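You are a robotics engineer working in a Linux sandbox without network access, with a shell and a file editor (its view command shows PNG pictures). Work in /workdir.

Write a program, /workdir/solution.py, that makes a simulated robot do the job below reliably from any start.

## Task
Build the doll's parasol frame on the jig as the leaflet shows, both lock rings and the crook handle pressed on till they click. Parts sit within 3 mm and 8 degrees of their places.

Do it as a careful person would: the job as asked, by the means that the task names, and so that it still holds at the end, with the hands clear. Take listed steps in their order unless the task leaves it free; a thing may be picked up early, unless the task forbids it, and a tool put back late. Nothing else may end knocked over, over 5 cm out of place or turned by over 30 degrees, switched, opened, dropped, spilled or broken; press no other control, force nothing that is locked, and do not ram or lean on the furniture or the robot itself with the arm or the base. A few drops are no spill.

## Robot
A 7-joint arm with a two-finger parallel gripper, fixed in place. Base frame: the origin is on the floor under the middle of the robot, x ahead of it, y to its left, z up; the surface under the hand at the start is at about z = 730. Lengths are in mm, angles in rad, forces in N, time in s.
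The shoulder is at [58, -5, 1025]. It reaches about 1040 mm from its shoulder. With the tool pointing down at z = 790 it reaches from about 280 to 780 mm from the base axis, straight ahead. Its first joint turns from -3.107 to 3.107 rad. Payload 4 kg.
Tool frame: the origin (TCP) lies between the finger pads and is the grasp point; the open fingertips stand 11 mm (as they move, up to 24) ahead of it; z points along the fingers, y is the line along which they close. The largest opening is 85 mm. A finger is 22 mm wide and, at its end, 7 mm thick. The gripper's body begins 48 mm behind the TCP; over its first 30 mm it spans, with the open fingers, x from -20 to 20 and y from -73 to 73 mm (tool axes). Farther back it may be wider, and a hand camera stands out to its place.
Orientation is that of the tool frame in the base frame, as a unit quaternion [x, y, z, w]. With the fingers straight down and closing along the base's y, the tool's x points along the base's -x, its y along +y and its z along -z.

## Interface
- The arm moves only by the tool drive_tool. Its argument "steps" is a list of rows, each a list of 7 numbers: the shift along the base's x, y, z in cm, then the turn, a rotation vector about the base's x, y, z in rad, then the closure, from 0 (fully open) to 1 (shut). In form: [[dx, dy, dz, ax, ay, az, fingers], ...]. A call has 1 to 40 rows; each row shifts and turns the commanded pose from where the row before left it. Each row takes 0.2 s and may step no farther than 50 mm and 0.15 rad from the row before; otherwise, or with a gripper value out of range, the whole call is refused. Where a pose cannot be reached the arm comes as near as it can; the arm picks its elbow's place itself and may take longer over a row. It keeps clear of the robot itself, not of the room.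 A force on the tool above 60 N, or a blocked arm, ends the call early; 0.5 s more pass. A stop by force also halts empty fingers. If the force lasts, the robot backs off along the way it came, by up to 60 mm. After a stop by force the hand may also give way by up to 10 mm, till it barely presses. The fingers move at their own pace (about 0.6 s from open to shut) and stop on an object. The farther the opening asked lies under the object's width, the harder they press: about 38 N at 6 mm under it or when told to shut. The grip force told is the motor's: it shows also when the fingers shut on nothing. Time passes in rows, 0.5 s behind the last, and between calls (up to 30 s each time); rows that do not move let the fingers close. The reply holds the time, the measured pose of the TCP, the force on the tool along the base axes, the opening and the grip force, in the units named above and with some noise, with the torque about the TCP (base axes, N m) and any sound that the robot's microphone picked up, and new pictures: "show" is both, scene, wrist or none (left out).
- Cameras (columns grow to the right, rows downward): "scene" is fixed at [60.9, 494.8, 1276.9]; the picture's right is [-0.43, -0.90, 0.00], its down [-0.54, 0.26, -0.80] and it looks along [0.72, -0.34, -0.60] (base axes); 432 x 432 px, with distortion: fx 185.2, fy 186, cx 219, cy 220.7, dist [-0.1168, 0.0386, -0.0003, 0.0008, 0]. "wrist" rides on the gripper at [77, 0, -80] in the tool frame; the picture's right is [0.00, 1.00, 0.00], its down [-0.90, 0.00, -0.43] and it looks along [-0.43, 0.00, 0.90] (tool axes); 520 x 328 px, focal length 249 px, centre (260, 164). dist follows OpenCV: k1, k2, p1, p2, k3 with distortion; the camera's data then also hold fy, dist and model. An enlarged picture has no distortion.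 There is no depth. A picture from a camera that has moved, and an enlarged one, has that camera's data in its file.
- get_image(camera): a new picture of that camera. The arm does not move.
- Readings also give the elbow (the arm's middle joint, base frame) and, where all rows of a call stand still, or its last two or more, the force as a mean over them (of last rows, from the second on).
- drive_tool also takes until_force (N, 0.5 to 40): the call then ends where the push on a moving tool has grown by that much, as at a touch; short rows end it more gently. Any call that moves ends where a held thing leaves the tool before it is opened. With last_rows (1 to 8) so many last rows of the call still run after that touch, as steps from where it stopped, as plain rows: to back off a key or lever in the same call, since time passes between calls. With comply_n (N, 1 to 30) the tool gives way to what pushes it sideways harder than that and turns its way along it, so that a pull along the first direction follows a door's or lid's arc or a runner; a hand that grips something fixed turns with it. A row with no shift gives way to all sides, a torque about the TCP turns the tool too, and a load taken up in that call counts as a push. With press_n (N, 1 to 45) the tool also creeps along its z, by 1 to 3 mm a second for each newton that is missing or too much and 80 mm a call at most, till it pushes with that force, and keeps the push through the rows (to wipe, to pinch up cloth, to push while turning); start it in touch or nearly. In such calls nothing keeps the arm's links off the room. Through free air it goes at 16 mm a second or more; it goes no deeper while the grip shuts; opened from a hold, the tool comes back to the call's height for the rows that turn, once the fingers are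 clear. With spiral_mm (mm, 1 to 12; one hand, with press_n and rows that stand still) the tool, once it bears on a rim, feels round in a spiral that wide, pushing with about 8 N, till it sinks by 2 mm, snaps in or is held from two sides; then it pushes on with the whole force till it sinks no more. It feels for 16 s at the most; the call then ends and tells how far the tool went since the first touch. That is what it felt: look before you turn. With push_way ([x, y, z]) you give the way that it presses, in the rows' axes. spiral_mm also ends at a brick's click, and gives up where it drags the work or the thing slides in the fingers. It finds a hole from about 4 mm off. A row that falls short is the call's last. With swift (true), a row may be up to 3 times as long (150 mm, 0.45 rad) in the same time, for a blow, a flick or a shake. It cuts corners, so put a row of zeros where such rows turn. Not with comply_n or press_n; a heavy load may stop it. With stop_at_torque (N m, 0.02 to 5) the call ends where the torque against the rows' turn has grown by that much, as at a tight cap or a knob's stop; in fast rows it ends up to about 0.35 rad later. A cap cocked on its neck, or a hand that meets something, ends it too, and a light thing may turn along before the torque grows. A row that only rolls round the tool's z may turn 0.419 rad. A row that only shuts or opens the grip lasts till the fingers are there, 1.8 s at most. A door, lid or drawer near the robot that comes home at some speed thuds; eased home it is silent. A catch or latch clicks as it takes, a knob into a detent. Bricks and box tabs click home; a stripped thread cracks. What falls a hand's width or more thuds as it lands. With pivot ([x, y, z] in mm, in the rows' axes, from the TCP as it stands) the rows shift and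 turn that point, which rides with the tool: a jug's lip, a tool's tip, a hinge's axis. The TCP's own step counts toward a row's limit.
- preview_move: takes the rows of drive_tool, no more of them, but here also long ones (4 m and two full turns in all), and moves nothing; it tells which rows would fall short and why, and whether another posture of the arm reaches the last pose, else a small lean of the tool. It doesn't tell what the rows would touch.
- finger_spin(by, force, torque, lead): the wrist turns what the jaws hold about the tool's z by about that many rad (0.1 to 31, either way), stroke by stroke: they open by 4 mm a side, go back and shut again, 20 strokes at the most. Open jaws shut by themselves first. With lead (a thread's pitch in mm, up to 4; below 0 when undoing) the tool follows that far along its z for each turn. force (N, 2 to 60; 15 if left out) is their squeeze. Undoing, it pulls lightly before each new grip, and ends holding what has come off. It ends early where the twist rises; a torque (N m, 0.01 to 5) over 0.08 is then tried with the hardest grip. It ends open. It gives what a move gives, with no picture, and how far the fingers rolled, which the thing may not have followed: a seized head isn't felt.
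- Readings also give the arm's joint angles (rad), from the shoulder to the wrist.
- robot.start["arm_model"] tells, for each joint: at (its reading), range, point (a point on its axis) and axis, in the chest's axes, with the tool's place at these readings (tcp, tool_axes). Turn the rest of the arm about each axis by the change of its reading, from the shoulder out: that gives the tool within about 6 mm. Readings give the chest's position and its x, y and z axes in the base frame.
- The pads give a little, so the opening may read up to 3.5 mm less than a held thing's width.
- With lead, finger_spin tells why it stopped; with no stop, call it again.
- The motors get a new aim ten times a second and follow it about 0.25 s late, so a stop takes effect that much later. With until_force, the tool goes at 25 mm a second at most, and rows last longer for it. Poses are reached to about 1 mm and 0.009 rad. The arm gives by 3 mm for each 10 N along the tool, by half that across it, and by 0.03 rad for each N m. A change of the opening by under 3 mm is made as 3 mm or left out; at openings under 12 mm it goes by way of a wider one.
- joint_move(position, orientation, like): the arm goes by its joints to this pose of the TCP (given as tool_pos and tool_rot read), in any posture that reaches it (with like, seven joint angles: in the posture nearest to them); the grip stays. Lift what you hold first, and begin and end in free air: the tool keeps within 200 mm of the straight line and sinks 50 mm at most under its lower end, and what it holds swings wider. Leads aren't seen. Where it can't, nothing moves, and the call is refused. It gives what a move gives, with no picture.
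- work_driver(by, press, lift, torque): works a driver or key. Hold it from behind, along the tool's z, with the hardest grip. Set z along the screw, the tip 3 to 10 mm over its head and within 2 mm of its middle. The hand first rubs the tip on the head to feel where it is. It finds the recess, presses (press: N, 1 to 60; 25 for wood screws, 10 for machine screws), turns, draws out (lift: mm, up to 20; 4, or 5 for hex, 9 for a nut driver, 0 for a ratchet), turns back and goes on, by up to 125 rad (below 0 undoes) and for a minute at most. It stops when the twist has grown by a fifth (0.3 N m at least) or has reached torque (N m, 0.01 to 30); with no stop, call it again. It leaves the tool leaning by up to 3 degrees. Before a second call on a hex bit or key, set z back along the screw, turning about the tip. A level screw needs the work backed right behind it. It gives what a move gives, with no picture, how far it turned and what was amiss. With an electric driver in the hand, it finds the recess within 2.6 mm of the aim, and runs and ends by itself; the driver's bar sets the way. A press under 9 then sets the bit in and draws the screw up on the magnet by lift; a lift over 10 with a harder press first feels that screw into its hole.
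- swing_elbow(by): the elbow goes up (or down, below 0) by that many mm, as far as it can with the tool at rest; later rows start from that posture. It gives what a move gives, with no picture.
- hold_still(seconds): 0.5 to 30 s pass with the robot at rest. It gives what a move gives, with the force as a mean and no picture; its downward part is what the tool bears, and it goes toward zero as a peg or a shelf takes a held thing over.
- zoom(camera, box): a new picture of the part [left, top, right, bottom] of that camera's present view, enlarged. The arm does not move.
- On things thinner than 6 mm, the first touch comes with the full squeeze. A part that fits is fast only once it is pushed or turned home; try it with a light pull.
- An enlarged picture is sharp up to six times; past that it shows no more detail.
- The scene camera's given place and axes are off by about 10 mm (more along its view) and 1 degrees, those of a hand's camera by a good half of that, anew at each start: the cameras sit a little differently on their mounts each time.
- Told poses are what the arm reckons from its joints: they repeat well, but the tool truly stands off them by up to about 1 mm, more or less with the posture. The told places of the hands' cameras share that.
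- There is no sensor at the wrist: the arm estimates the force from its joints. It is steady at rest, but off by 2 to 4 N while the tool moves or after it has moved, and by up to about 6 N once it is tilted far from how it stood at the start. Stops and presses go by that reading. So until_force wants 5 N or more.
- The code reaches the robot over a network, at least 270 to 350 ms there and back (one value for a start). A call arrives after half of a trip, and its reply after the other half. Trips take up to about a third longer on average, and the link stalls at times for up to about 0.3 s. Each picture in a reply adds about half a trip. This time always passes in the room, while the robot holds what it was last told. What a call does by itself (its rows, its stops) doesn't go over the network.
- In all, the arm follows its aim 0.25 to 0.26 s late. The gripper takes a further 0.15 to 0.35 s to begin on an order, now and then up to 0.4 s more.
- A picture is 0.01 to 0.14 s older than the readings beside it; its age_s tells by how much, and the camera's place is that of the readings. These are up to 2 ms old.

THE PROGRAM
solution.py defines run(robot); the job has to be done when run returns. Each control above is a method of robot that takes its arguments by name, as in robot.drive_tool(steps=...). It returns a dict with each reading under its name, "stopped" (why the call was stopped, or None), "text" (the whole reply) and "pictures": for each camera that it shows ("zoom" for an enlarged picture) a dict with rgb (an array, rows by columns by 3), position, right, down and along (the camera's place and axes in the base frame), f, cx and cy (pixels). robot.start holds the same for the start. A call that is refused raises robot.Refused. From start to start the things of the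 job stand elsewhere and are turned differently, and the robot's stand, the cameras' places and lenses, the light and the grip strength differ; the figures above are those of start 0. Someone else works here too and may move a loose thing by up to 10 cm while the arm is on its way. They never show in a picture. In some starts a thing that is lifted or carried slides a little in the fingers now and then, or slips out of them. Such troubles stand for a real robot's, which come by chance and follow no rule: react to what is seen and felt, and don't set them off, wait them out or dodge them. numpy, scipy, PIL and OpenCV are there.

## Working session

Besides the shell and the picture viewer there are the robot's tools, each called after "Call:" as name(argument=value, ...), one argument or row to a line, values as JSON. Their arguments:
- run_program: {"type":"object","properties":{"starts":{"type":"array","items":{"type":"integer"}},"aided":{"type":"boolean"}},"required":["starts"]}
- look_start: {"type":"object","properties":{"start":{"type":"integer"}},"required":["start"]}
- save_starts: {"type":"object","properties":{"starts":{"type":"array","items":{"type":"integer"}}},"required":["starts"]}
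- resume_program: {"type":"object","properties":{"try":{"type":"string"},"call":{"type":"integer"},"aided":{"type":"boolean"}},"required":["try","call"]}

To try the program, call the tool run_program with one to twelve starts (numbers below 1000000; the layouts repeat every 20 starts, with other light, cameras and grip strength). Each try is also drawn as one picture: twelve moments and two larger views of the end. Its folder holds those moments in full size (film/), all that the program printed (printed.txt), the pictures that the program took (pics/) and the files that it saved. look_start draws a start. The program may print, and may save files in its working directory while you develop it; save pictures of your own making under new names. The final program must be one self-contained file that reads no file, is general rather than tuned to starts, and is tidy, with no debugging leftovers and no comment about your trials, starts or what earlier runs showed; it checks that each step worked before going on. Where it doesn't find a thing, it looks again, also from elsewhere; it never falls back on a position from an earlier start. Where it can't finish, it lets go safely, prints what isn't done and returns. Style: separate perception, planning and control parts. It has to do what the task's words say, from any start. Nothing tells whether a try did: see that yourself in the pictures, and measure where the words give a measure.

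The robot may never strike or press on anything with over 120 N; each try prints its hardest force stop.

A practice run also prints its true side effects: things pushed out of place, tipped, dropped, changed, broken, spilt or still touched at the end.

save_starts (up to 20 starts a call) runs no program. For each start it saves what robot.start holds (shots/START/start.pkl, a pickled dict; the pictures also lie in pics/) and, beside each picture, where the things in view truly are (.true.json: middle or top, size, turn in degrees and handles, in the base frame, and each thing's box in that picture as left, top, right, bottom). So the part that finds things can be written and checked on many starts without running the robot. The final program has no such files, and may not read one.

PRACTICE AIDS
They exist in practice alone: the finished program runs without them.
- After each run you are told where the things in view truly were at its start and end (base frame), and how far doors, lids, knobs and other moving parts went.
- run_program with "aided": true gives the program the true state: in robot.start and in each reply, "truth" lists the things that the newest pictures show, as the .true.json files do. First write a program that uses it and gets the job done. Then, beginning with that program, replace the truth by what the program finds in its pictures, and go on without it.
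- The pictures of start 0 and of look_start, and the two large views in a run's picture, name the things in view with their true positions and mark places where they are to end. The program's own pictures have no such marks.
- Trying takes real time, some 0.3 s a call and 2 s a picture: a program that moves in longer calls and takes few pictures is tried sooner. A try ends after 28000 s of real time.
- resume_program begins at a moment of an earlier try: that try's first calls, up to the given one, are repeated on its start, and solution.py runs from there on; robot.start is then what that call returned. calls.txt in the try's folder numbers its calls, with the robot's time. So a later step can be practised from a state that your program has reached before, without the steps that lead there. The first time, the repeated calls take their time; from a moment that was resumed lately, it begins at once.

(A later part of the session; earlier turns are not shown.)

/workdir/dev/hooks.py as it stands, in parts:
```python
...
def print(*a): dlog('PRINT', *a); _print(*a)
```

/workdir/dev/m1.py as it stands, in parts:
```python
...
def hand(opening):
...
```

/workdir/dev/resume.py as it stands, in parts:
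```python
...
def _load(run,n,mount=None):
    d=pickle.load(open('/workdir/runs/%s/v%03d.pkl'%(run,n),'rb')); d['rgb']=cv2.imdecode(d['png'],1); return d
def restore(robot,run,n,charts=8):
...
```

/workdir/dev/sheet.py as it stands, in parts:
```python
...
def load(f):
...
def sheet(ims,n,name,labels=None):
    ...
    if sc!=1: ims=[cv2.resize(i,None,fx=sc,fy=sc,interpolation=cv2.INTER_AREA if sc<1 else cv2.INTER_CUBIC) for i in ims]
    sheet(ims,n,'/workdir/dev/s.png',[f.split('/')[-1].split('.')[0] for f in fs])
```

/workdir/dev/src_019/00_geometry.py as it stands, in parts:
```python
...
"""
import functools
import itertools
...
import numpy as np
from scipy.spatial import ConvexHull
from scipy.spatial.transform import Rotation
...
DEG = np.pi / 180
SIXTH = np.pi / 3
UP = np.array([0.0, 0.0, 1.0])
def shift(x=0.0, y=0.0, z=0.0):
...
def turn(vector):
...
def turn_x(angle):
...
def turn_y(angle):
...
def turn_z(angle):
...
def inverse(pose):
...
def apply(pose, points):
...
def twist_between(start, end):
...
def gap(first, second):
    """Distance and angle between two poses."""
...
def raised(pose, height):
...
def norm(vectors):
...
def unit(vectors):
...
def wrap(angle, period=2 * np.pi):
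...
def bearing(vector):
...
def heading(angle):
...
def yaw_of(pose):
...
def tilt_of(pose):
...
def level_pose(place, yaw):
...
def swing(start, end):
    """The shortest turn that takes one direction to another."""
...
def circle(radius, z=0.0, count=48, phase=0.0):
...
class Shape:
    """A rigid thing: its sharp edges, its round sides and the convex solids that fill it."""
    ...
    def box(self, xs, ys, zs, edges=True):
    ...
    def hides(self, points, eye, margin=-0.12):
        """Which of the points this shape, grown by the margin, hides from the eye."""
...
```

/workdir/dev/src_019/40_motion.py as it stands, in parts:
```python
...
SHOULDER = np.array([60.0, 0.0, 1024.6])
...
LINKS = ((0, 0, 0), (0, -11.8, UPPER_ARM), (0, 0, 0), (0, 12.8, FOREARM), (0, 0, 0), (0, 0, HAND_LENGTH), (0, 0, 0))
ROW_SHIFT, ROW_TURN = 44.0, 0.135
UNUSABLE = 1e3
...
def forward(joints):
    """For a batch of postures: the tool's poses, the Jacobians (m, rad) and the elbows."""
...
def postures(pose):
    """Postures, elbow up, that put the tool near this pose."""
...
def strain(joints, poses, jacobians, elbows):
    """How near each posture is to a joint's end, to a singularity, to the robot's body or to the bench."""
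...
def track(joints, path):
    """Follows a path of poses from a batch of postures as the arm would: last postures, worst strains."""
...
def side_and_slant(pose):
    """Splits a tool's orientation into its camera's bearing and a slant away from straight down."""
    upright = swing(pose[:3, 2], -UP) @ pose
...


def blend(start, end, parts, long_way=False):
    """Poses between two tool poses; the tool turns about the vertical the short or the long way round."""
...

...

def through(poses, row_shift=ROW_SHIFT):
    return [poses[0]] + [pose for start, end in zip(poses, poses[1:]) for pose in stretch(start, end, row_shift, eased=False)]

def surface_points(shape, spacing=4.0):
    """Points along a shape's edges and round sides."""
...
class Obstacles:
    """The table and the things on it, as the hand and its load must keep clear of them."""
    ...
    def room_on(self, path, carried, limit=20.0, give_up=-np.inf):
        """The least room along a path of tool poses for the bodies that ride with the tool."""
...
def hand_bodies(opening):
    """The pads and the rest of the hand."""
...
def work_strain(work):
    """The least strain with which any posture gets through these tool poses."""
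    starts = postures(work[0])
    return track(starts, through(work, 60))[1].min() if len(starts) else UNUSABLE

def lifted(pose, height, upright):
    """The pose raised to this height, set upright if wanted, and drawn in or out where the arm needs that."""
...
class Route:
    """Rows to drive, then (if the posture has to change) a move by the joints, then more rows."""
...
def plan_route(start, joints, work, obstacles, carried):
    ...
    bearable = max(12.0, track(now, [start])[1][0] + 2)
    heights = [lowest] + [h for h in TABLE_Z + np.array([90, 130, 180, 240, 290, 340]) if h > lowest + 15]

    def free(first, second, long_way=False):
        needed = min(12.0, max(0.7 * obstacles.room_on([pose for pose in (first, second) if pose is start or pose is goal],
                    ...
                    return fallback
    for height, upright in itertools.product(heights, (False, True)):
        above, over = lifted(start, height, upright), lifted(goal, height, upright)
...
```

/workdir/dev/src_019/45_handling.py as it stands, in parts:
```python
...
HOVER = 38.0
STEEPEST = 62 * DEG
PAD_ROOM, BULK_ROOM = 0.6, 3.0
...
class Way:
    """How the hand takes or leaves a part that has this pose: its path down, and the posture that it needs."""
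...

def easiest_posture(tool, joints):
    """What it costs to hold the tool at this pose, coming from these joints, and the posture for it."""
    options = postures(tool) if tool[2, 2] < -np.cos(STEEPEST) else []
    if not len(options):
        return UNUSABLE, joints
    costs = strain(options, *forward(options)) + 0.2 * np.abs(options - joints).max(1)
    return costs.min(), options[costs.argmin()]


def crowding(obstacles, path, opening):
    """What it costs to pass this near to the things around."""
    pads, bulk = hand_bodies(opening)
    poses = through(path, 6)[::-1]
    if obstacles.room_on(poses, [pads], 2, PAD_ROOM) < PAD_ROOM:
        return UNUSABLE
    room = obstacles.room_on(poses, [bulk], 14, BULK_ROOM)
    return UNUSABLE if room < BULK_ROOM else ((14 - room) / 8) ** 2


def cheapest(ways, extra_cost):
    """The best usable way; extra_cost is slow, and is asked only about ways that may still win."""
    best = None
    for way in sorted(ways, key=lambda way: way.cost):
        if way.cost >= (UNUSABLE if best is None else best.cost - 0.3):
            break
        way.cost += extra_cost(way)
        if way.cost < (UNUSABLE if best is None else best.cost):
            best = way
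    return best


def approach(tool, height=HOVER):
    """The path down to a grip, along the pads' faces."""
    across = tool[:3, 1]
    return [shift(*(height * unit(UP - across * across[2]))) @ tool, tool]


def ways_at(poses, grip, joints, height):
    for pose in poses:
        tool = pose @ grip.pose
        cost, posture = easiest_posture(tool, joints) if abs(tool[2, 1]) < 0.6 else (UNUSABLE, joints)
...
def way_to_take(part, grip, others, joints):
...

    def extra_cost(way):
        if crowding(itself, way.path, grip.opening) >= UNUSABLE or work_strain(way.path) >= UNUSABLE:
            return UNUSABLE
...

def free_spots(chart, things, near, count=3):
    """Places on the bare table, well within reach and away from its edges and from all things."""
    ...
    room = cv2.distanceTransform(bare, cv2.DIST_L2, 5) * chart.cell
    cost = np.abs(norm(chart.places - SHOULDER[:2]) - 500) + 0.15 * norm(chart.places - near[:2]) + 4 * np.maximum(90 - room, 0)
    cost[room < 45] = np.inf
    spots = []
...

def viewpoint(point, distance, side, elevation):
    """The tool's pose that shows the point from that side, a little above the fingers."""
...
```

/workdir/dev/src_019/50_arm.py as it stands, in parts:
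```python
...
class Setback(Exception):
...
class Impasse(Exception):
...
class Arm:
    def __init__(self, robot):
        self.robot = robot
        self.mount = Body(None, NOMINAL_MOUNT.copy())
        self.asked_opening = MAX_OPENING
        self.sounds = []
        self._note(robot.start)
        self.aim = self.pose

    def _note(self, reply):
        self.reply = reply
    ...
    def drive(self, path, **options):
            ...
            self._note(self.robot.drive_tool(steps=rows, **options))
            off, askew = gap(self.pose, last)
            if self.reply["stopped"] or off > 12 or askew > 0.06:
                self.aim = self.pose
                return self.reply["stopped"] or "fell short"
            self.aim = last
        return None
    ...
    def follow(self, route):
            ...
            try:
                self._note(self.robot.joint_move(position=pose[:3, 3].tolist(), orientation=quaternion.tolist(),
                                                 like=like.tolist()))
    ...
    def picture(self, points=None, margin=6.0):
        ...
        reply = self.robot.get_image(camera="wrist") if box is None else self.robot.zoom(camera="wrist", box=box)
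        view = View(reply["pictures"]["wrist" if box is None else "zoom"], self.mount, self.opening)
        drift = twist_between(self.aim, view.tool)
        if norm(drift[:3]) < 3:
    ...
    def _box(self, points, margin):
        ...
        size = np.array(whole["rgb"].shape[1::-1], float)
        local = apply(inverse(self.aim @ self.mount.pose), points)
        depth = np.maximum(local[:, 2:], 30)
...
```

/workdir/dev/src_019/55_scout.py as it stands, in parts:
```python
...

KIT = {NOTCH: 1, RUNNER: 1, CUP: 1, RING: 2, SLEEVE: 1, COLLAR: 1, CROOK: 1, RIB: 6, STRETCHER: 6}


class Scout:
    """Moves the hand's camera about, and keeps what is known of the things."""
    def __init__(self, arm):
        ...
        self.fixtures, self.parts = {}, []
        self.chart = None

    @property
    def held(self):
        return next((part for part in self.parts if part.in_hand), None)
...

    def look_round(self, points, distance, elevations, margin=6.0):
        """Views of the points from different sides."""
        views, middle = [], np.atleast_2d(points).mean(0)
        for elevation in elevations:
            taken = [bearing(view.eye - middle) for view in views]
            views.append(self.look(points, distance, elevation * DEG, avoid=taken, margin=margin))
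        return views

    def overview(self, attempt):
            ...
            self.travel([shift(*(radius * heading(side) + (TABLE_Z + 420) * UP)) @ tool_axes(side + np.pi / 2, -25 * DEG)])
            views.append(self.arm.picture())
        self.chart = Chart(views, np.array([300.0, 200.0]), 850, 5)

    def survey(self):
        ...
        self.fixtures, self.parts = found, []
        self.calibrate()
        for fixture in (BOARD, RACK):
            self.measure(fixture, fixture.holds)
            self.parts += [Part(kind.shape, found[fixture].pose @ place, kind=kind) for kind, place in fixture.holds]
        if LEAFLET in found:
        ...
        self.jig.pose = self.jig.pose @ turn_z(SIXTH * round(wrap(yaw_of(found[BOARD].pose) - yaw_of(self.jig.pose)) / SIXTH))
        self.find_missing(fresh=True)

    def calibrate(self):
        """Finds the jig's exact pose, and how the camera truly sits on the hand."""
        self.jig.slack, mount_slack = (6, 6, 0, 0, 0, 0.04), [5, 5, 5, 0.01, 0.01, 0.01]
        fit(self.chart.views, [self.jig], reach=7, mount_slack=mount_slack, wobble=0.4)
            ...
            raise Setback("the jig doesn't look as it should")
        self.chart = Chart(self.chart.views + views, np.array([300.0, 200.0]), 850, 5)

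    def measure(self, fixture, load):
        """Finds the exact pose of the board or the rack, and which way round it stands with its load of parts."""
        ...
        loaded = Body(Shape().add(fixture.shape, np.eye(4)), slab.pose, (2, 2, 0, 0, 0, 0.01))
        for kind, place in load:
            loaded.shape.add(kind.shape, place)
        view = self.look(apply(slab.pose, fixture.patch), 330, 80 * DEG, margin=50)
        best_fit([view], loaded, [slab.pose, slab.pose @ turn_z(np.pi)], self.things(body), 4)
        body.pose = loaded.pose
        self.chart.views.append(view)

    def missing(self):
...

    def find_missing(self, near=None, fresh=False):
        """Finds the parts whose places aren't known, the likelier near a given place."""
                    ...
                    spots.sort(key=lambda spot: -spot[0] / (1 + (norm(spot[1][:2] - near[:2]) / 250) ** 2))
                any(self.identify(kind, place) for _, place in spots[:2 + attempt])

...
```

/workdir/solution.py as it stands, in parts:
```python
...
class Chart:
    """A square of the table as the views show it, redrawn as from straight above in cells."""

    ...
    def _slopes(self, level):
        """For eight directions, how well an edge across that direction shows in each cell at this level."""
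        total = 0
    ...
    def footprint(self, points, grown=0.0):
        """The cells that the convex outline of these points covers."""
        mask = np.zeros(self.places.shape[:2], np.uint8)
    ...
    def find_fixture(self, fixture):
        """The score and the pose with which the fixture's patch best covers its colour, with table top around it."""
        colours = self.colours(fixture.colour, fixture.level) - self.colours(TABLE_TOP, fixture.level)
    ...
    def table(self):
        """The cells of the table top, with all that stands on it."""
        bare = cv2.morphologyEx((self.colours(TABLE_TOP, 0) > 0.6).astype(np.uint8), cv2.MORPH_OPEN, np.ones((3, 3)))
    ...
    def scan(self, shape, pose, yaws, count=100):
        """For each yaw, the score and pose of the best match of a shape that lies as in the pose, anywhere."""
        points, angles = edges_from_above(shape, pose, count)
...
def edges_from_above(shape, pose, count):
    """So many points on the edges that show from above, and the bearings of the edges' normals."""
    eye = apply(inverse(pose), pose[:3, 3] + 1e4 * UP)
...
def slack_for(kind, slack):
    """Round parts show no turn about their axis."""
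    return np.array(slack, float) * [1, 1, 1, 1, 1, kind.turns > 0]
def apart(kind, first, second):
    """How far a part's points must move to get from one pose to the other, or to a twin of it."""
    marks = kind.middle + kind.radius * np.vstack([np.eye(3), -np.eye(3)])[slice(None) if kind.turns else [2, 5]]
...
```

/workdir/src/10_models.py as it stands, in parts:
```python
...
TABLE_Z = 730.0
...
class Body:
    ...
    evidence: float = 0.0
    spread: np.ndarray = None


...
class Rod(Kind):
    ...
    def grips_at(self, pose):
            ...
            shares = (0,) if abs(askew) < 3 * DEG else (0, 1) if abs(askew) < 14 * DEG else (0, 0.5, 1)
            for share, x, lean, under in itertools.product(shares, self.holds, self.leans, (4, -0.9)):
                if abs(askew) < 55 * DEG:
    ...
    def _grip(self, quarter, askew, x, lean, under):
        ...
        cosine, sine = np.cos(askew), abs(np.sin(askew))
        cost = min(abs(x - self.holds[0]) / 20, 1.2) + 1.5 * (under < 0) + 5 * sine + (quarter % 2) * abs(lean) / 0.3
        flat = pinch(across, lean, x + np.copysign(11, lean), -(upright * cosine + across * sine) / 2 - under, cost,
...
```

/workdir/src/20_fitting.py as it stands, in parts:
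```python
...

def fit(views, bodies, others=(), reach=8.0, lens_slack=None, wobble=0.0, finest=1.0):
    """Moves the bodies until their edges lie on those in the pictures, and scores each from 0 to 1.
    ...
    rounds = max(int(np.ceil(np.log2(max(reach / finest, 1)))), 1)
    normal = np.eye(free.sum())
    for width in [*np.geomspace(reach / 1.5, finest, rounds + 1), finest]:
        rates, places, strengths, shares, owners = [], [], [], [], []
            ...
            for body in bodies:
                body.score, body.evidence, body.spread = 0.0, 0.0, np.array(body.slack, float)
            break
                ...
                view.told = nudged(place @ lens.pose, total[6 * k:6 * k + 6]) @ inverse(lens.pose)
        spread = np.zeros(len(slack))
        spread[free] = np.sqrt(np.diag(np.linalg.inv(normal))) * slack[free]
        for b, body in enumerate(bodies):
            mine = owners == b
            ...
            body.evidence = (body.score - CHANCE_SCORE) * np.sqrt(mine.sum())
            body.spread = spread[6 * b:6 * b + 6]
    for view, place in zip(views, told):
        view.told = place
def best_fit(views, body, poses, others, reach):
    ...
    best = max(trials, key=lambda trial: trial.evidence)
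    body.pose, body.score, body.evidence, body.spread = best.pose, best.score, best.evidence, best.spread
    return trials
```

```bash
cd /workdir && python3 - <<'E'
p='src/20_fitting.py'; s=open(p).read()
s=s.replace("body.score, body.evidence, body.spread = 0.0, 0.0, np.array(body.slack, float)","body.score = body.evidence = 0.0")
s=s.replace('''        spread = np.zeros(len(slack))
        spread[free] = np.sqrt(np.diag(np.linalg.inv(normal))) * slack[free]
''','').replace("            body.spread = spread[6 * b:6 * b + 6]\n","")
s=s.replace("body.pose, body.score, body.evidence, body.spread = best.pose, best.score, best.evidence, best.spread","body.pose, body.score, body.evidence = best.pose, best.score, best.evidence")
s=s.replace("    normal = np.eye(free.sum())\n","")
open(p,'w').write(s)
p='src/10_models.py'; s=open(p).read()
s=s.replace("    spread: np.ndarray = None\n","")
open(p,'w').write(s)
p='src/00_geometry.py'; s=open(p).read()
s=s.replace("from scipy.spatial import ConvexHull","from scipy.ndimage import map_coordinates\nfrom scipy.spatial import ConvexHull")
open(p,'w').write(s)
E
cat > src/30_finding.py <<'E'


# ======================================================================================
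# Perception: finding things
# ======================================================================================

LEVEL_STEP = 7.0
COLOUR_WEIGHT = 0.35
SEEN, FOUND = 0.5, 0.62


class Chart:
    """A square of the table as the views show it, redrawn as from straight above in cells."""

    def __init__(self, views, middle, half, cell):
        self.views, self.cell = views, cell
        steps = np.arange(-int(half / cell), int(half / cell)) * cell
        self.places = np.stack(np.meshgrid(steps, steps), -1) + middle[:2]
        self.masks = [view.uncovered() for view in views]
        self.slopes = functools.cache(self._slopes)

    def mapping(self, view, height, finer=1):
        """The homography from the cells at this height, each split so many times, to the view's pixels."""
        size = self.cell / finer
        x, y = self.places[0, 0] - (self.cell - size) / 2
        return view.matrix @ inverse(view.camera)[:3] @ [[size, 0, x], [0, size, y], [0, 0, TABLE_Z + height], [0, 0, 1]]

    def warped(self, view, image, height, finer=1):
        size = finer * len(self.places)
        return cv2.warpPerspective(image, self.mapping(view, height, finer), (size, size),
                                   flags=cv2.INTER_LINEAR | cv2.WARP_INVERSE_MAP)

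    def blurred(self, view, image, share):
        """The view's image, blurred over this share of a cell."""
        scale = view.focal / (view.eye[2] - TABLE_Z)
        return cv2.GaussianBlur(image, (0, 0), max(share * self.cell * scale, 0.3))

    def mean(self, images, masks, heights, quorum):
        """For the cells at each height, the mean of the views' images; it fades where under a quorum shows them."""
        total = 0
        for view, image, mask in zip(self.views, images, masks):
            both = self.blurred(view, np.dstack([image * mask, mask]), 0.35)
            total = total + np.array([self.warped(view, both, height) for height in heights])
        return total[..., 0] / np.maximum(total[..., 1], quorum)

    def colours(self, colour, height):
        return self.mean([view.likeness(colour) for view in self.views], self.masks, [height], 0.5)[0]

    def _slopes(self, level):
        """For eight directions, how well an edge across that direction shows in each cell at this level."""
        total = 0
        for view, mask in zip(self.views, self.masks):
            tone = self.warped(view, self.blurred(view, view.tone, 0.3), level * LEVEL_STEP, 2)
            shown = cv2.erode(self.warped(view, mask, level * LEVEL_STEP), np.ones((5, 5)))
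            dx, dy = cv2.Scharr(tone, -1, 1, 0) / 32, cv2.Scharr(tone, -1, 0, 1) / 32
            xx, yy, xy = (dx * dx).sum(2), (dy * dy).sum(2), (dx * dy).sum(2)
            strength, angle = (xx + yy) / (xx + yy + 0.25 ** 2), 0.5 * np.arctan2(2 * xy, xx - yy)
            maps = np.array([cv2.resize(strength * np.cos(angle - k * np.pi / 8) ** 8, shown.shape, interpolation=cv2.INTER_AREA)
                             for k in range(8)], np.float32)
            total = total + (maps - maps.mean(0)) * shown / len(self.views)
        return total

    def footprint(self, points, grown=0.0):
        """The cells that the convex outline of these points covers."""
        mask = np.zeros(self.places.shape[:2], np.uint8)
        outline = cv2.convexHull(np.round(16 * (points[:, :2] - self.places[0, 0]) / self.cell).astype(np.int32))
        cv2.fillConvexPoly(mask, outline, 1, shift=4)
        if grown:
            cv2.polylines(mask, [outline], True, 1, 2 * round(grown / self.cell), shift=4)
        return mask

    def find_fixture(self, fixture):
        """The score and the pose with which the fixture's patch best covers its colour, with table top around it."""
        colours = self.colours(fixture.colour, fixture.level) - self.colours(TABLE_TOP, fixture.level)
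        stencil, matches = Chart([], np.zeros(2), norm(fixture.patch).max() + 40, self.cell), []
        for yaw in np.arange(0, 2 * np.pi / fixture.turns, 2.5 * DEG):
            patch, whole = apply(turn_z(yaw), fixture.patch), apply(turn_z(yaw), fixture.shape.corners)
            inside = stencil.footprint(patch)
            around = stencil.footprint(patch, 20) & ~inside & ~stencil.footprint(whole)
            score = cv2.filter2D(colours, -1, inside / inside.sum() - around / around.sum(), borderType=cv2.BORDER_CONSTANT)
            matches.append((score.max() / 2, level_pose([*self.places.reshape(-1, 2)[score.argmax()], TABLE_Z], yaw)))
        return max(matches, key=lambda match: match[0])

    @functools.cached_property
    def table(self):
        """The cells of the table top, with all that stands on it."""
        bare = cv2.morphologyEx((self.colours(TABLE_TOP, 0) > 0.6).astype(np.uint8), cv2.MORPH_OPEN, np.ones((3, 3)))
        _, labels, stats, _ = cv2.connectedComponentsWithStats(bare)
        large = np.flatnonzero(stats[1:, cv2.CC_STAT_AREA] * self.cell ** 2 > 100 ** 2) + 1
        return cv2.erode(self.footprint(self.places[np.isin(labels, large)]) if len(large) else bare, np.ones((3, 3)))

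    def table_in(self, view):
        """The view's pixels that look onto the table."""
        return cv2.warpPerspective(self.table.astype(np.float32), self.mapping(view, 0), tuple(view.size))

    def spots(self, kind, masks):
        """The likeliest places of a part, with their scores, by its colour or any odd one in the pixels not masked."""
        heights = np.arange(4, 100 if isinstance(kind, Rod) else STICK_TOP + 20, LEVEL_STEP)
        images = [part_likeness(view, kind) + 0.15 * np.maximum(1 - sum(map(view.likeness, (TABLE_TOP, WOOD, BLUE))), 0)
                  for view in self.views]
        size = min(kind.radius / 2, 12) / self.cell
        blobs = np.array([(cv2.GaussianBlur(layer, (0, 0), size) - cv2.GaussianBlur(layer, (0, 0), 3 * size)) * (1 - height / 700)
                          for layer, height in zip(self.mean(images, masks, heights, 1.8), heights)])
        spots = []
        while len(spots) < 8 and blobs.max() > 0.015:
            level, row, column = np.unravel_index(blobs.argmax(), blobs.shape)
            place = np.r_[self.places[row, column], TABLE_Z + heights[level]]
            spots.append((blobs.max(), place))
            for layer, height in zip(blobs, heights):
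                for view in self.views:
                    along = place + (view.eye - place) * (height - heights[level]) / (view.eye[2] - place[2])
                    cell = np.round((along[:2] - self.places[0, 0]) / self.cell).astype(int)
                    cv2.circle(layer, tuple(cell.tolist()), round((kind.radius + 15) / self.cell), 0, -1)
        return spots

    def scan(self, shape, pose, yaws, count):
        """For each yaw, the score and pose of the best match of a shape that lies as in the pose, anywhere."""
        points, angles = edges_from_above(shape, pose, count)
        levels = np.round((points[:, 2] - TABLE_Z) / LEVEL_STEP).astype(int)
        reach = int(norm(points[:, :2]).max() / self.cell) + 2
        size = len(self.places) - 2 * reach
        matches = []
        for yaw in yaws:
            cells = np.round(apply(turn_z(yaw), points)[:, :2] / self.cell).astype(int) + reach
            ways = np.round((angles + yaw) * 8 / np.pi).astype(int) % 8
            total = np.zeros((size, size), np.float32)
            for (x, y), way, level in zip(cells, ways, levels):
                total += self.slopes(level)[way, y:y + size, x:x + size]
            y, x = np.unravel_index(total.argmax(), total.shape)
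            matches.append((total[y, x] / len(points), shift(*self.places[y + reach, x + reach]) @ turn_z(yaw) @ pose))
        return matches


def edges_from_above(shape, pose, count):
    """So many points on the edges that show from above, and the bearings of the edges' normals."""
    eye = apply(inverse(pose), pose[:3, 3] + 1e4 * UP)
    edges = shape.outline(eye)
    along = np.diff(apply(pose, edges), axis=1)[:, 0]
    ends = np.cumsum(norm(along[:, :2]) * (np.abs(along[:, 2]) < 2 * norm(along[:, :2])))
    marks = (np.arange(6 * count) + 0.5) * ends[-1] / (6 * count)
    which = np.searchsorted(ends, marks)
    points = edges[which, 1] - ((ends[which] - marks) / norm(along[which, :2]))[:, None] * np.diff(edges[which], axis=1)[:, 0]
    keep = np.flatnonzero(~shape.hides(points, eye, -0.02))
    keep = keep[np.linspace(0, len(keep) - 1, count).astype(int)]
    return apply(pose, points[keep]), bearing(along[which[keep]].T) + np.pi / 2


def part_likeness(view, kind):
    """How well each pixel has one of the part's colours, leaving out the thin seams between other colours."""
    likeness = sum(view.likeness(colour) for colour, _, _ in kind.paint)
    return cv2.morphologyEx(np.minimum(likeness, 1), cv2.MORPH_OPEN, np.ones((2, 2)))


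def colour_match(kind, pose, views, others=()):
    """How well the views show the part's colours where it would be, from 0 to 1; hidden points count as a half."""
    match = 0.0
    for colour, points, weight in kind.paint:
        points, values = apply(pose, points), [0.5]
        for view in views:
            pixels = view.project(points)
            shown = view.frames(pixels)
            if others:
                shown[shown] = ~view.hidden(points[shown], others)
            values += list(view.likeness(colour)[tuple(np.round(pixels[shown]).astype(int).T[::-1])])
        match += weight * np.mean(values)
    return match


def judge(part, views, others, reach):
    """Fits the part to the views, and tells how well its edges and its colours agree with them."""
    others = [other for other in others if other is not part]
    fit(views, [part], others, reach * views[0].scale_at(part.middle))
    return part.score + COLOUR_WEIGHT * colour_match(part.kind, part.pose, views, others)


def find_bar(kind, views, masks, place):
    """The two ends of the straight line near the place along which the views best show the rod's colours."""
    chart, rise = Chart(views, place, kind.tip + 15, 2.0), 2.5
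    heights = np.arange(max(place[2] - TABLE_Z - 60, 1), place[2] - TABLE_Z + 60, rise)
    volume = chart.mean([part_likeness(view, kind) for view in views], masks, heights, 1.8)
    origin, scale = np.r_[chart.places[0, 0], TABLE_Z + heights[0]], np.array([chart.cell, chart.cell, rise])
    points = origin + scale * np.argwhere(volume >= 0.7 * volume.max())[:, ::-1]
    random, length = np.random.default_rng(0), 2 * kind.radius
    first, second = points[random.integers(len(points), size=(2, 6000))]
    ends = first[:, None] + unit(second - first)[:, None] * length * ([[0], [1]] - random.random((len(first), 1, 1)))
    for scatter in (3, 2, 1.2, 0.6, 0):
        middles, along = ends.mean(1, keepdims=True), unit(np.diff(ends, axis=1))
        samples = middles + along * length * np.linspace(-0.5, 0.5, 40)[:, None]
        scores = map_coordinates(volume, ((samples - origin) / scale).T[::-1], order=1).mean(0)
        scores *= (norm(along[:, 0]) > 0.5) * np.exp(-(np.maximum(norm(middles[:, 0] - place) - length / 2, 0) / 30) ** 2)
        best = samples[np.argsort(-scores)[:30]][:, [0, -1]]
        ends = np.repeat(best, 30, 0) + scatter * random.normal(size=(900, 2, 3))
    return best[0]


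def poses_on_bar(kind, ends):
    """The ways in which a rod may lie between two ends: either way round, and rolled by any angle."""
    rolls = np.arange(0, 360 if kind.flip_height is None else 180, 22.5) * DEG
    return [(0.0, level_pose(ends.mean(0), bearing(along)) @ turn_y(-np.arcsin(along[2])) @ turn_x(roll) @ shift(-kind.middle[0]))
            for along in (unit(ends[1] - ends[0]), unit(ends[0] - ends[1])) for roll in rolls]


def poses_near(kind, views, place):
    """Poses, with their scores, in which the part's edges match the views: on the table or at about the place's height."""
    cell = 1.0 + kind.radius / 60
    chart = Chart(views, place, 1.7 * kind.radius + 24, cell)
    yaws = np.arange(0, 2 * np.pi, min(15 * DEG, 2 * cell / kind.radius) if kind.turns == 1 else 15 * DEG)
    matches = []
    for lie in kind.lies:
        support = place[2] - TABLE_Z - apply(lie, kind.middle)[2]
        for level in {max(round(support / LEVEL_STEP) + step, 0) for step in (-2, 0, 2)} | ({0} if support < 30 else set()):
            matches += chart.scan(kind.shape, raised(lie, TABLE_Z + level * LEVEL_STEP), yaws, 70)
    return sorted(matches, key=lambda match: -match[0])[:300]


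def locate(kind, views, place, others):
    """The part as the close views show it near this place, lying in any way; None if they don't show it."""
    if isinstance(kind, Rod):
        masks = [view.uncovered([other for other in others if isinstance(other, Part)]) for view in views]
        matches, slack = poses_on_bar(kind, find_bar(kind, views, masks, place)), (3, 2, 2, 0.25, 0.03, 0.03)
    else:
        matches, slack = poses_near(kind, views, place), (4, 4, 4, 0.12, 0.12, 0.12)
    trials = []
    for _, pose in sorted(matches, key=lambda match: -match[0] - COLOUR_WEIGHT * colour_match(kind, match[1], views)):
        if len(trials) < 10 and all(isinstance(kind, Rod) or apart(kind, pose, trial.pose) > 5 for trial in trials):
            trials.append(Part(kind.shape, pose, slack_for(kind, slack), kind=kind))
    worths = [judge(trial, views, others, 2.5) for trial in trials]
    worths = [worth * (apply(trial.pose, kind.shape.corners)[:, 2].min() > TABLE_Z - 3) for trial, worth in zip(trials, worths)]
    best = max(range(len(trials)), key=lambda k: worths[k] + 0.01 * trials[k].evidence)
    return trials[best] if worths[best] > FOUND else None


def slack_for(kind, slack):
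    """Round parts show no turn about their axis."""
    return np.array(slack, float) * [1, 1, 1, 1, 1, kind.turns > 0]


def lying_slack(part):
    """How far a lying part may be off its known pose: along the table and about the vertical."""
    upright = np.abs(part.pose[2, :3])
    return slack_for(part.kind, np.r_[2 - 1.5 * upright ** 2, 0.01 + 0.07 * upright])


def apart(kind, first, second):
    """How far a part's points must move to get from one pose to the other, or to a twin of it."""
    sizes = np.ptp(kind.shape.corners, axis=0) / 2
    marks = kind.middle + np.vstack([np.diag(sizes), -np.diag(sizes)])
    if not kind.turns:
        marks = kind.middle + kind.radius * np.array([UP, -UP])
    return min(norm(apply(first, marks) - apply(second @ twin, marks)).max() for twin in kind.twins)
E
cat > dev/devlib.py <<'E'
import sys,glob,pickle,json,os,time
sys.path.insert(0,'/workdir/dev')
from sheet import sheet
for _f in sorted(glob.glob('/workdir/src/*.py')):
    exec(compile(open(_f).read(),_f,'exec'),globals())
np.set_printoptions(precision=2,suppress=True,linewidth=170)
def overlay(v,bodies,others=(),scale=1,spacing=4,gamma=0.75,crop=None):
    im=(255*(v.rgb[...,::-1]/255.)**gamma).astype(np.uint8)
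    im=cv2.resize(im,None,fx=scale,fy=scale,interpolation=cv2.INTER_CUBIC); allpx=[]
    for b in bodies:
        pts,px,n=v.edge_samples(b,[*bodies,*others],spacing)
        if not len(pts): continue
        allpx.append(px)
        w,s=v.steps(px,n,3); ok=(s*np.exp(-0.5*w**2)).max(1)>0.3
        for p,o in zip(px,ok):
            q=np.round((p+0.5)*scale-0.5).astype(int)
            im[max(q[1],0):q[1]+1+(scale>1),max(q[0],0):q[0]+1+(scale>1)]=(0,255,0) if o else (255,0,255)
    if crop and allpx:
        c=(np.vstack(allpx).min(0)+np.vstack(allpx).max(0))/2*scale; h=np.array(crop)//2
        c=np.clip(c,h,np.maximum(np.array(im.shape[1::-1])-h,h)).astype(int); im=im[c[1]-h[1]:c[1]+h[1],c[0]-h[0]:c[0]+h[0]]
    return im
SH={f.name:f.shape for f in FIXTURES}
KI={k.name.replace(' ',''):k for k in (NOTCH,RUNNER,RING,SLEEVE,CUP,COLLAR,CROOK,RIB,STRETCHER)}
def raw_pic(run,n):
    d=pickle.load(open(glob.glob('/workdir/runs/%s/v%03d.pkl'%(run,n))[0],'rb')); d['rgb']=cv2.imdecode(d['png'],1); return d
_TONE={}
def lens_of(run,d):
    L=Lens()
    if 'lens' in d: L.pose,L.told_places,L.table_tone=d['lens'][0],[d['lens'][1]],d['lens'][2]
    else: L.pose,L.told_places=inverse(NOMINAL_MOUNT)@d['mount'],[np.zeros(6)]
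    if L.table_tone is None:
        if run not in _TONE:
            L.balance([View(raw_pic(run,k),L,85) for k in range(1,8) if glob.glob('/workdir/runs/%s/v%03d.pkl'%(run,k))]); _TONE[run]=L.table_tone
        L.table_tone=_TONE[run]
    return L
def load_pic(run,n,lens=None):
    """view and the world as believed when it was taken"""
    d=raw_pic(run,n); v=View(d,lens or lens_of(run,d),d['width']); v.raw=d
    W=[Body(SH[a],p) if a in SH else Part(KI[a].shape,p,in_hand=h,kind=KI[a]) for a,p,h,pl in d['state']]
    return v,W
def D6(a,b): return twist_between(a,b)*[1,1,1,57.3,57.3,57.3]
E
cat > dev/f5.py <<'E'
from devlib import *
ims=[]
for run,ns,close,n0 in (('019_start0',range(39,44),(44,45),44),('019_start10',range(38,43),(43,44),43)):
    v,W=load_pic(run,n0); L=v.lens
    views=[load_pic(run,n,L)[0] for n in ns]
    t=time.time(); ch=Chart(views,np.array([300.,200.]),850,5)
    known=[b for b in W if isinstance(b,Part) or b.shape is LEAFLET.shape]
    masks=[v.uncovered(known)*ch.table_in(v) for v in views]; print('masks',time.time()-t)
    sp=ch.spots(RIB,masks); print([(round(float(a),3),b) for a,b in sp],time.time()-t)
    ends=find_bar(RIB,views,masks,sp[0][1]); print(ends,time.time()-t)
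    cv=[load_pic(run,n,L)[0] for n in (*close,ns[0]+(run[-2:]=='10'))]
    p=locate(RIB,cv,ends.mean(0),W); print(p and (p.score,p.middle,p.pose[2,:3]),time.time()-t)
    for v in cv:
        im=overlay(v,[p],W) if p else v.rgb[...,::-1].copy()
        for e in v.project(ends): cv2.circle(im,tuple(e.astype(int).tolist()),3,(255,0,0),1)
        ims.append(im)
sheet(ims,3,'/workdir/dev/s.png')
E
python3 dev/f5.py
```

```text
masks 0.2212376594543457
[(0.251, array([425., 455., 734.])), (0.13, array([510., 490., 734.])), (0.09, array([415., -85., 741.])), (0.06, array([435.,  55., 762.])), (0.06, array([520., 105., 741.])), (0.057, array([435., 190., 755.])), (0.049, array([ 405., -210.,  734.])), (0.046, array([560., 325., 734.]))] 0.7368149757385254
[[366.68 423.89 743.48]
 [501.42 492.81 767.21]] 0.9423511028289795
(0.7962625739300614, array([430.96, 457.16, 754.17]), array([ 0.19, -0.97, -0.18])) 2.2077295780181885
masks 0.18868589401245117
[(0.297, array([550., 365., 734.])), (0.066, array([515., 175., 734.])), (0.057, array([430., 105., 762.])), (0.052, array([430., 240., 755.])), (0.049, array([690., 470., 734.])), (0.045, array([665., 375., 734.])), (0.045, array([675., 105., 748.])), (0.042, array([ 825., -255.,  734.]))] 0.6412820816040039
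[[612.93 405.43 746.87]
 [485.26 321.18 738.63]] 0.8528523445129395
(0.7461448943582955, array([543.61, 363.96, 738.34]), array([-0.06,  0.46, -0.88])) 2.037757635116577
```

View /workdir/dev/s.png

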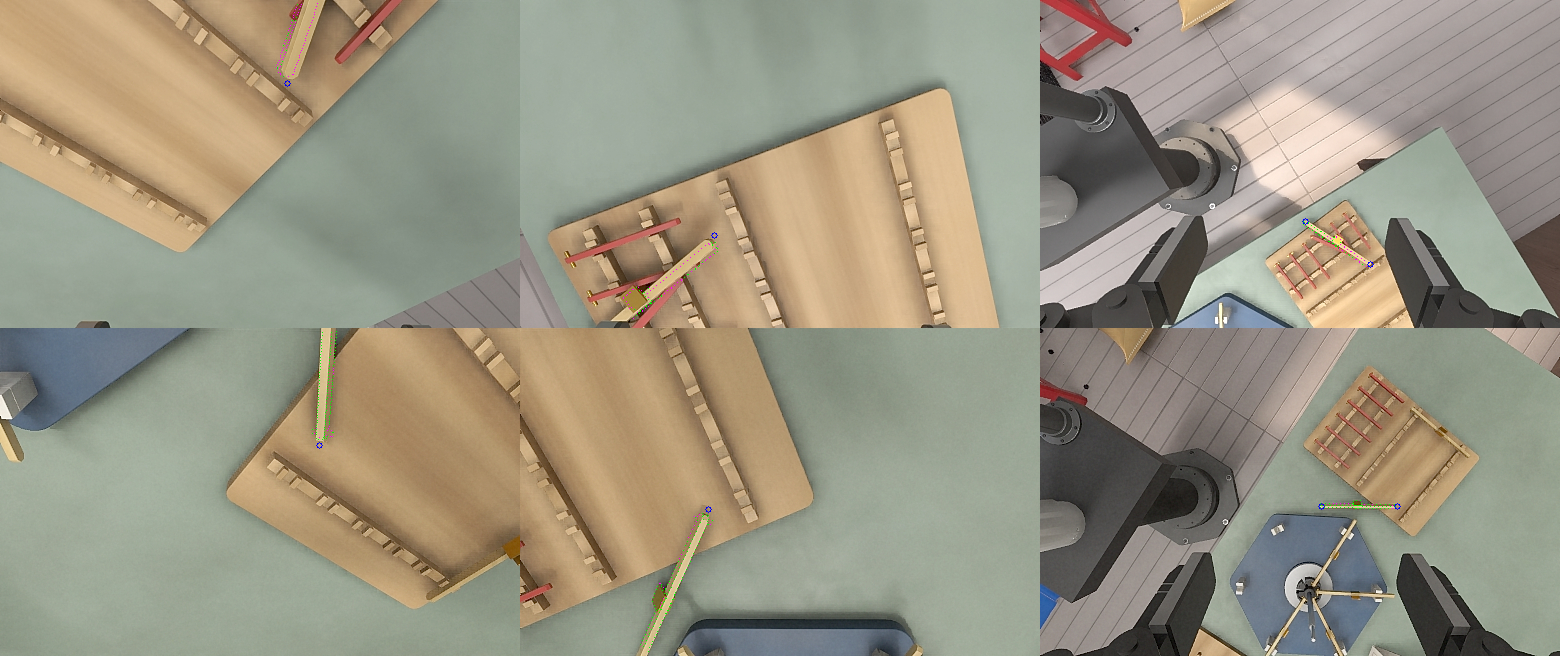

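```bash
cd /workdir && cat > solution.py <<'E'
def run(robot):
    def d(rows, **k):
        r = robot.drive_tool(steps=rows, **k)
        known = ('time', 'tool_pos', 'tool_rot', 'force', 'moment', 'width', 'gripper_force', 'joint angles', 'elbow', 'chest', 'truth', 'joints allow', 'mean force')
        print(len(rows), r['time'], r['tool_pos'], r['width'], r['stopped'], [l for l in r['text'].split('\n') if l and not l.startswith(known)], [k for k in r if k not in known][6:])
    d([[0,0,4,0,0,0,0]]*3)
    d([[3,0,0,0,0,0,0]]*10)
    d([[0,0,0,0,0,0,0]])
    d([[-2,0,0,0,0,0,0]])
    d([[-4,0,-1,0,0,0,0]]*4)
    d([[0,0,0,0,0,0,0.86]])
    d([[0,0,0,0,0,0,0.83]])
    d([[0,0,0,0,0,0,0.91]])
E
```

```text
(no output)
```

Call:
run_program(
  starts=[0],
  aided=true,
)

```text
start 0: the program ran to its end; ended at 13 s after 8 calls; force stops 0; side effects: none; picture: runs/020_start0/film.png
truly, at the start (base frame, mm): short black notch middle [712.0, -259.0, 748.0], turned -159.0 degrees; yellow stop sleeve middle [582.0, -123.0, 753.0], turned -90.0 degrees; tall green runner middle [414.0, -267.0, 759.0], turned 167.0 degrees; gold tip cup middle [734.0, -183.0, 736.0], turned 130.0 degrees; red collar middle [652.0, -123.0, 751.0], turned -90.0 degrees; long bamboo rib middle [571.0, 515.0, 760.0], turned 5.0 degrees; red stretcher middle [433.0, 502.0, 755.0], turned 5.0 degrees; long bamboo rib middle [574.0, 481.0, 760.0], turned 5.0 degrees; red stretcher middle [436.0, 468.0, 755.0], turned 5.0 degrees; long bamboo rib middle [577.0, 447.0, 760.0], turned 5.0 degrees; red stretcher middle [439.0, 434.0, 755.0], turned 5.0 degrees; long bamboo rib middle [581.0, 413.0, 760.0], turned 5.0 degrees; red stretcher middle [442.0, 400.0,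 755.0], turned 5.0 degrees; long bamboo rib middle [584.0, 379.0, 760.0], turned 5.0 degrees; red stretcher middle [446.0, 366.0, 755.0], turned 5.0 degrees; long bamboo rib middle [587.0, 346.0, 760.0], turned 5.0 degrees
truly, at the end (base frame, mm): short black notch middle [712.0, -259.0, 748.0], turned -159.0 degrees; yellow stop sleeve middle [582.0, -123.0, 753.0], turned -90.0 degrees; tall green runner middle [414.0, -267.0, 759.0], turned 167.0 degrees; gold tip cup middle [734.0, -183.0, 736.0], turned 130.0 degrees; red collar middle [652.0, -123.0, 751.0], turned -90.0 degrees; long bamboo rib middle [571.0, 515.0, 760.0], turned 5.0 degrees; red stretcher middle [433.0, 502.0, 755.0], turned 5.0 degrees; long bamboo rib middle [574.0, 481.0, 760.0], turned 5.0 degrees; red stretcher middle [436.0, 468.0, 755.0], turned 5.0 degrees; long bamboo rib middle [577.0, 447.0, 760.0], turned 5.0 degrees; red stretcher middle [439.0, 434.0, 755.0], turned 5.0 degrees; long bamboo rib middle [581.0, 413.0, 760.0], turned 5.0 degrees; red stretcher middle [442.0, 400.0, 755.0], turned 5.0 degrees; long bamboo rib middle [584.0, 379.0, 760.0], turned 5.0 degrees; red stretcher middle [446.0, 366.0, 755.0], turned 5.0 degrees; long bamboo rib middle [587.0, 346.0, 760.0], turned 5.0 degrees
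3 1.3 [542.5, 29.9, 1119.5] 85.1 None [] []
10 4.3 [671.5, 29.7, 1118.5] 85.1 None ['out of reach, approached as far as the arm can: row 5 (row 5: joint 6, 7 at its end (1 is at the shoulder); short by 21.0 mm and 0.0 rad)'] ['pictures']
1 5.3 [671.5, 29.7, 1118.5] 85.1 None [] []
1 6.5 [651.5, 29.7, 1119.3] 85.1 None [] []
4 8.4 [490.9, 30.4, 1078.9] 85.1 None [] []
1 10.2 [491.1, 30.2, 1078.4] 11.9 None [] []
1 11.7 [491.1, 30.2, 1078.4] 15.2 None [] []
1 13.1 [491.1, 30.2, 1078.4] 8.2 None [] []
```

```bash
cd /workdir && python3 - <<'E'
p='src/40_motion.py'; s=open(p).read()
s=s.replace('ROW_SHIFT, ROW_TURN = 44.0, 0.135','ROW_SHIFT, LOADED_ROW_SHIFT, ROW_TURN = 44.0, 25.0, 0.135')
a=s.index('def blend('); b=s.index('def through(')
s=s[:a]+'''def blend(start, end, parts, long_way=False, bow=0.0):
    """Poses between two tool poses. The tool turns about the vertical the short or the long way round,
    and its path bows out to the left by that much."""
    (side0, slant0), (side1, slant1) = side_and_slant(start), side_and_slant(end)
    sweep, chord = wrap(side1 - side0), end[:3, 3] - start[:3, 3]
    sweep -= long_way * 2 * np.pi * np.sign(sweep)
    aside = bow * unit(np.cross(UP, chord))
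    return [shift(*(start[:3, 3] + part * chord + 4 * part * (1 - part) * aside)) @ tool_axes(side0 + part * sweep)
            @ turn(slant0 + part * (slant1 - slant0)) for part in parts]


def stretch(start, end, row_shift=ROW_SHIFT, long_way=False, bow=0.0, eased=True):
    """The poses of the rows from one pose to another, starting and ending gently."""
    probe = blend(start, end, (0, 0.02, 0.5, 0.52, 0.98, 1), long_way, bow)
    full = max(50 * np.max([np.divide(gap(a, b), (row_shift, ROW_TURN)) for a, b in zip(probe[::2], probe[1::2])]), 0.01)
    count = int(np.ceil(full + 1.5 * eased))
    speeds = np.minimum(1, (np.minimum(np.arange(count), np.arange(count)[::-1]) + 1) / 2.5) if eased else np.ones(count)
    while speeds.max() * full > speeds.sum():
        speeds = np.insert(speeds, len(speeds) // 2, speeds.max())
    return blend(start, end, np.cumsum(speeds) / speeds.sum(), long_way, bow)


'''+s[b:]
a=s.index('def through('); b=s.index('def surface_points(')
s=s[:a]+'''def along(path, step):
    """Poses, so far apart at most, along a straight path on which the tool doesn't turn."""
    chord = path[-1][:3, 3] - path[0][:3, 3]
    return [shift(*(part * chord)) @ path[0] for part in np.linspace(0, 1, int(np.ceil(norm(chord) / step)) + 1)]


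'''+s[b:]
s=s.replace('through(work, 60)','along(work, 60)')
a=s.index('    def free(first, second, long_way=False):'); b=s.index('    for height, upright in itertools.product(heights, (False, True)):')
s=s[:a]+'''    loaded = any(isinstance(body, Part) for body in carried)

    def free(first, second, *manner):
        needed = min(12.0, max(0.7 * obstacles.room_on([pose for pose in (first, second) if pose is start or pose is goal],
                                                       carried), 0.5))
        return obstacles.room_on(stretch(first, second, 14, *manner, eased=False), carried, needed + 1, needed) >= needed

    def rows(first, second, *manner):
        return stretch(first, second, LOADED_ROW_SHIFT if loaded else ROW_SHIFT, *manner) if max(gap(first, second)) > 1e-4 else []

    fallback = None
    for upright, height in [(False, 0), *itertools.product((False, True), heights)]:
        above, over = lifted(start, height, upright), lifted(goal, height, upright)
        bows = (0, 80, -80, 160, -160) if loaded and height < TABLE_Z + 140 else (0,)
        for bow, long_way in itertools.product(bows, (False, True)):
            path = rows(start, above) + rows(above, over, long_way, bow) + rows(over, goal)
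            arrived, on_way = track(now, path)
            at_work = track(arrived, job)[1][0] if on_way[0] < bearable else UNUSABLE
            good = at_work < least + 1.2
            if good or (at_work < 6 and not fallback):
                if free(above, over, long_way, bow) and free(start, above) and free(over, goal):
                    fallback = Route(path)
                    if good:
                        return fallback
'''+s[b:]
s=s.replace('''TABLE_Z + np.array([90, 130, 180, 240, 290, 340]) if h > lowest + 15]

    loaded''','''TABLE_Z + np.array([90, 130, 180, 240, 290, 340]) if h > lowest + 15]
    loaded''')
open(p,'w').write(s)

p='src/45_handling.py'; s=open(p).read()
a=s.index('def easiest_posture('); b=s.index('def free_spots(')
s=s[:a]+'''def easiest_posture(tool, joints):
    """What it costs to hold the tool at this pose, coming from these joints, and the posture for it."""
    options = postures(tool) if tool[2, 2] < -np.cos(STEEPEST) else []
    if not len(options):
        return UNUSABLE, joints
    costs = strain(options, *forward(options)) + 0.2 * np.abs(options - joints).max(1)
    return costs.min(), options[costs.argmin()]


def crowding(obstacles, path, opening):
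    """What it costs to pass this near to the things around."""
    pads, bulk = hand_bodies(opening)
    poses = along(path, 6)[::-1]
    if obstacles.room_on(poses, [pads], 2, PAD_ROOM) < PAD_ROOM:
        return UNUSABLE
    room = obstacles.room_on(poses, [bulk], 14, BULK_ROOM)
    return UNUSABLE if room < BULK_ROOM else ((14 - room) / 8) ** 2


def cheapest(ways, extra_cost):
    """The best usable way; extra_cost is slow, and is asked only about ways that may still win."""
    best = None
    for way in sorted(ways, key=lambda way: way.cost):
        if way.cost >= (UNUSABLE if best is None else best.cost - 0.3):
            break
        way.cost += extra_cost(way)
        if way.cost < (UNUSABLE if best is None else best.cost):
            best = way
    return best


def approach(tool):
    """The path down to a grip, along the pads' faces."""
    across = tool[:3, 1]
    return [shift(*(HOVER * unit(UP - across * across[2]))) @ tool, tool]


def ways_at(poses, grip, joints, path_to):
    for pose in poses:
        tool = pose @ grip.pose
        cost, posture = easiest_posture(tool, joints)
        if cost < UNUSABLE:
            yield Way(grip, pose, path_to(tool), posture, cost + 6 * tool[2, 1] ** 2)


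def way_to_leave(poses, height, grip, others, joints):
    """The best way to lower a part, held with this grip, from that height into one of the poses."""
    def extra_cost(way):
        opened = crowding(others, approach(way.path[1]), grip.opening)
        if opened >= UNUSABLE or work_strain(way.path) >= UNUSABLE:
            return UNUSABLE
        return max(opened, crowding(others, way.path, grip.width))

    return cheapest(ways_at(poses, grip, joints, lambda tool: [raised(tool, height), tool]), extra_cost)


class Pickup:
    """The ways to take a part from among the other things, worked out as they are needed."""

    def __init__(self, part, others, joints):
        self.part, self.itself, self.others, self.joints = part, Obstacles([part]), Obstacles(others), joints
        self.grips = sorted(part.kind.grips_at(part.pose), key=lambda grip: grip.cost)
        self.way_with = functools.cache(self._way_with)

    def _way_with(self, grip):
        def extra_cost(way):
            opened = crowding(self.others, way.path, grip.opening)
            if opened >= UNUSABLE or crowding(self.itself, way.path, grip.opening) >= UNUSABLE:
                return UNUSABLE
            return max(opened, crowding(self.others, way.path[1:], grip.width)) + UNUSABLE * (work_strain(way.path) >= UNUSABLE)

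        twins = self.part.kind.twins[:1 if isinstance(self.part.kind, Rod) else None]
        return cheapest(ways_at([self.part.pose @ twin for twin in twins], grip, self.joints, approach), extra_cost)

    def way_to(self, poses, height, suits=None):
        """The way to take the part, with a grip that suits, so that it can be lowered into one of the poses."""
        best, least, misses = None, UNUSABLE, 0
        for grip in filter(suits, self.grips):
            if grip.cost > least - 1.5 or misses > 40:
                break
            if all(pose[2, :3] @ grip.pose[:3, 2] > -np.cos(STEEPEST) for pose in poses):
                continue
            take = self.way_with(grip)
            leave = take and way_to_leave(poses, height, grip, self.others, take.joints)
            misses += take is not None and leave is None and len(poses) > 2
            if leave and grip.cost + take.cost + leave.cost < least:
                best, least = take, grip.cost + take.cost + leave.cost
        return best


'''+s[b:]
s=s.replace('''def viewpoint(point''','''def overhangs(rod, slabs, things):
    """Poses in which a rod lies across a slab's edge with its plain end jutting out, rolled just so far that it
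    falls upright when let go. Fingers that hold that end by the rod's top and bottom have room beside the slab."""
    poses, obstacles = [], Obstacles(things)
    bed = Shape().box((-8, rod.tip + 4), (-8, 8), (2, 25))
    for fixture, body in slabs:
        for start, end in zip(fixture.patch, np.roll(fixture.patch, -1, 0)):
            for point in np.linspace(start, end, int(norm(end - start) / 10))[2:-2]:
                place = body.pose @ level_pose(point + fixture.level * UP, bearing(end - start) - np.pi / 2) @ shift(25 - rod.tip)
                if obstacles.room(bed, place, 2) > 1:
                    poses += [place @ shift(rod.middle[0]) @ rod.resting(turn_x(roll * DEG)) for roll in (40, -40, 140, -140)
                              if abs(roll) < 90 or rod.flip_height is not None]
    return poses


def resting_places(kind, chart, fixtures, things):
    """Sets of poses in which a part may be set down for a new grip, the more useful ones first.
    Each comes with a test of the grips that suit it, if not all do."""
    spots = free_spots(chart, things, fixtures[JIG].pose[:3, 3], kind.radius + 25)
    yaws = np.arange(0, 360, 30) * DEG

    def on_table(attitudes, height=0.0):
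        twins = kind.twins[::2 if kind.turns == 0 else 1]
        for spot in spots:
            yield [level_pose(spot + height * UP, yaw) @ kind.resting(attitude) @ twin
                   for yaw in yaws for attitude in attitudes for twin in twins], None

    if isinstance(kind, Rod):
        obstacles = Obstacles([thing for thing in things if isinstance(thing, Part)])
        lanes = [fixtures[RACK].pose @ place for held, place in RACK.holds if held is kind]
        lanes = [lane for lane in lanes if obstacles.room(kind.shape, lane, 5) > 4]
        for lane in sorted(lanes, key=lambda lane: norm(lane[:2, 3] - SHOULDER[:2]))[:3]:
            yield [lane @ twin for twin in kind.twins], lambda grip: grip.settled is None
        yield from on_table([np.eye(4)])
        slabs = [(fixture, fixtures[fixture]) for fixture in (BOARD, RACK)]
        yield overhangs(kind, slabs, things), lambda grip: grip.pose[0, 3] > kind.tip - 25
        yield from on_table([turn_x(roll * DEG) for roll in (90, -90, 135, -135)], 3.0)
    else:
        yield from on_table([np.eye(4)] if kind is not CROOK else [])
        yield from on_table([swing(heading(spin), UP) for spin in ((0, SIXTH / 2) if kind.turns != 1 else (np.pi / 2, -np.pi / 2))])


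def viewpoint(point''')
s=s.replace('def free_spots(chart, things, near, count=3):','def free_spots(chart, things, near, radius, count=3):')
s=s.replace('cost[room < 45] = np.inf','cost[room < radius] = np.inf').replace('4 * np.maximum(90 - room, 0)','4 * np.maximum(radius + 45 - room, 0)')
s=s.replace('''    def extra_cost(way):
        eye = apply(way.pose''','''    def extra_cost(way):
        eye = apply(way.pose''')
open(p,'w').write(s)

p='src/10_models.py'; s=open(p).read()
s=s.replace("self.leans, (4, -0.9)):","self.leans, (4, -0.9, -1.8)):").replace("+ 1.5 * (under < 0) +","+ 1.7 * max(-under, 0) +")
open(p,'w').write(s)

p='src/30_finding.py'; s=open(p).read()
a=s.index('def lying_slack('); b=s.index('def apart(')
s=s[:a]+'''def sliding_slack(part, normal, slide, spin, firm=0.5):
    """The slack of a part that can slide on a plane and turn on it; the plane's normal is in the part's frame."""
    return slack_for(part.kind, np.r_[slide + (firm - slide) * normal ** 2, 0.01 + spin * np.abs(normal)])


'''+s[b:]
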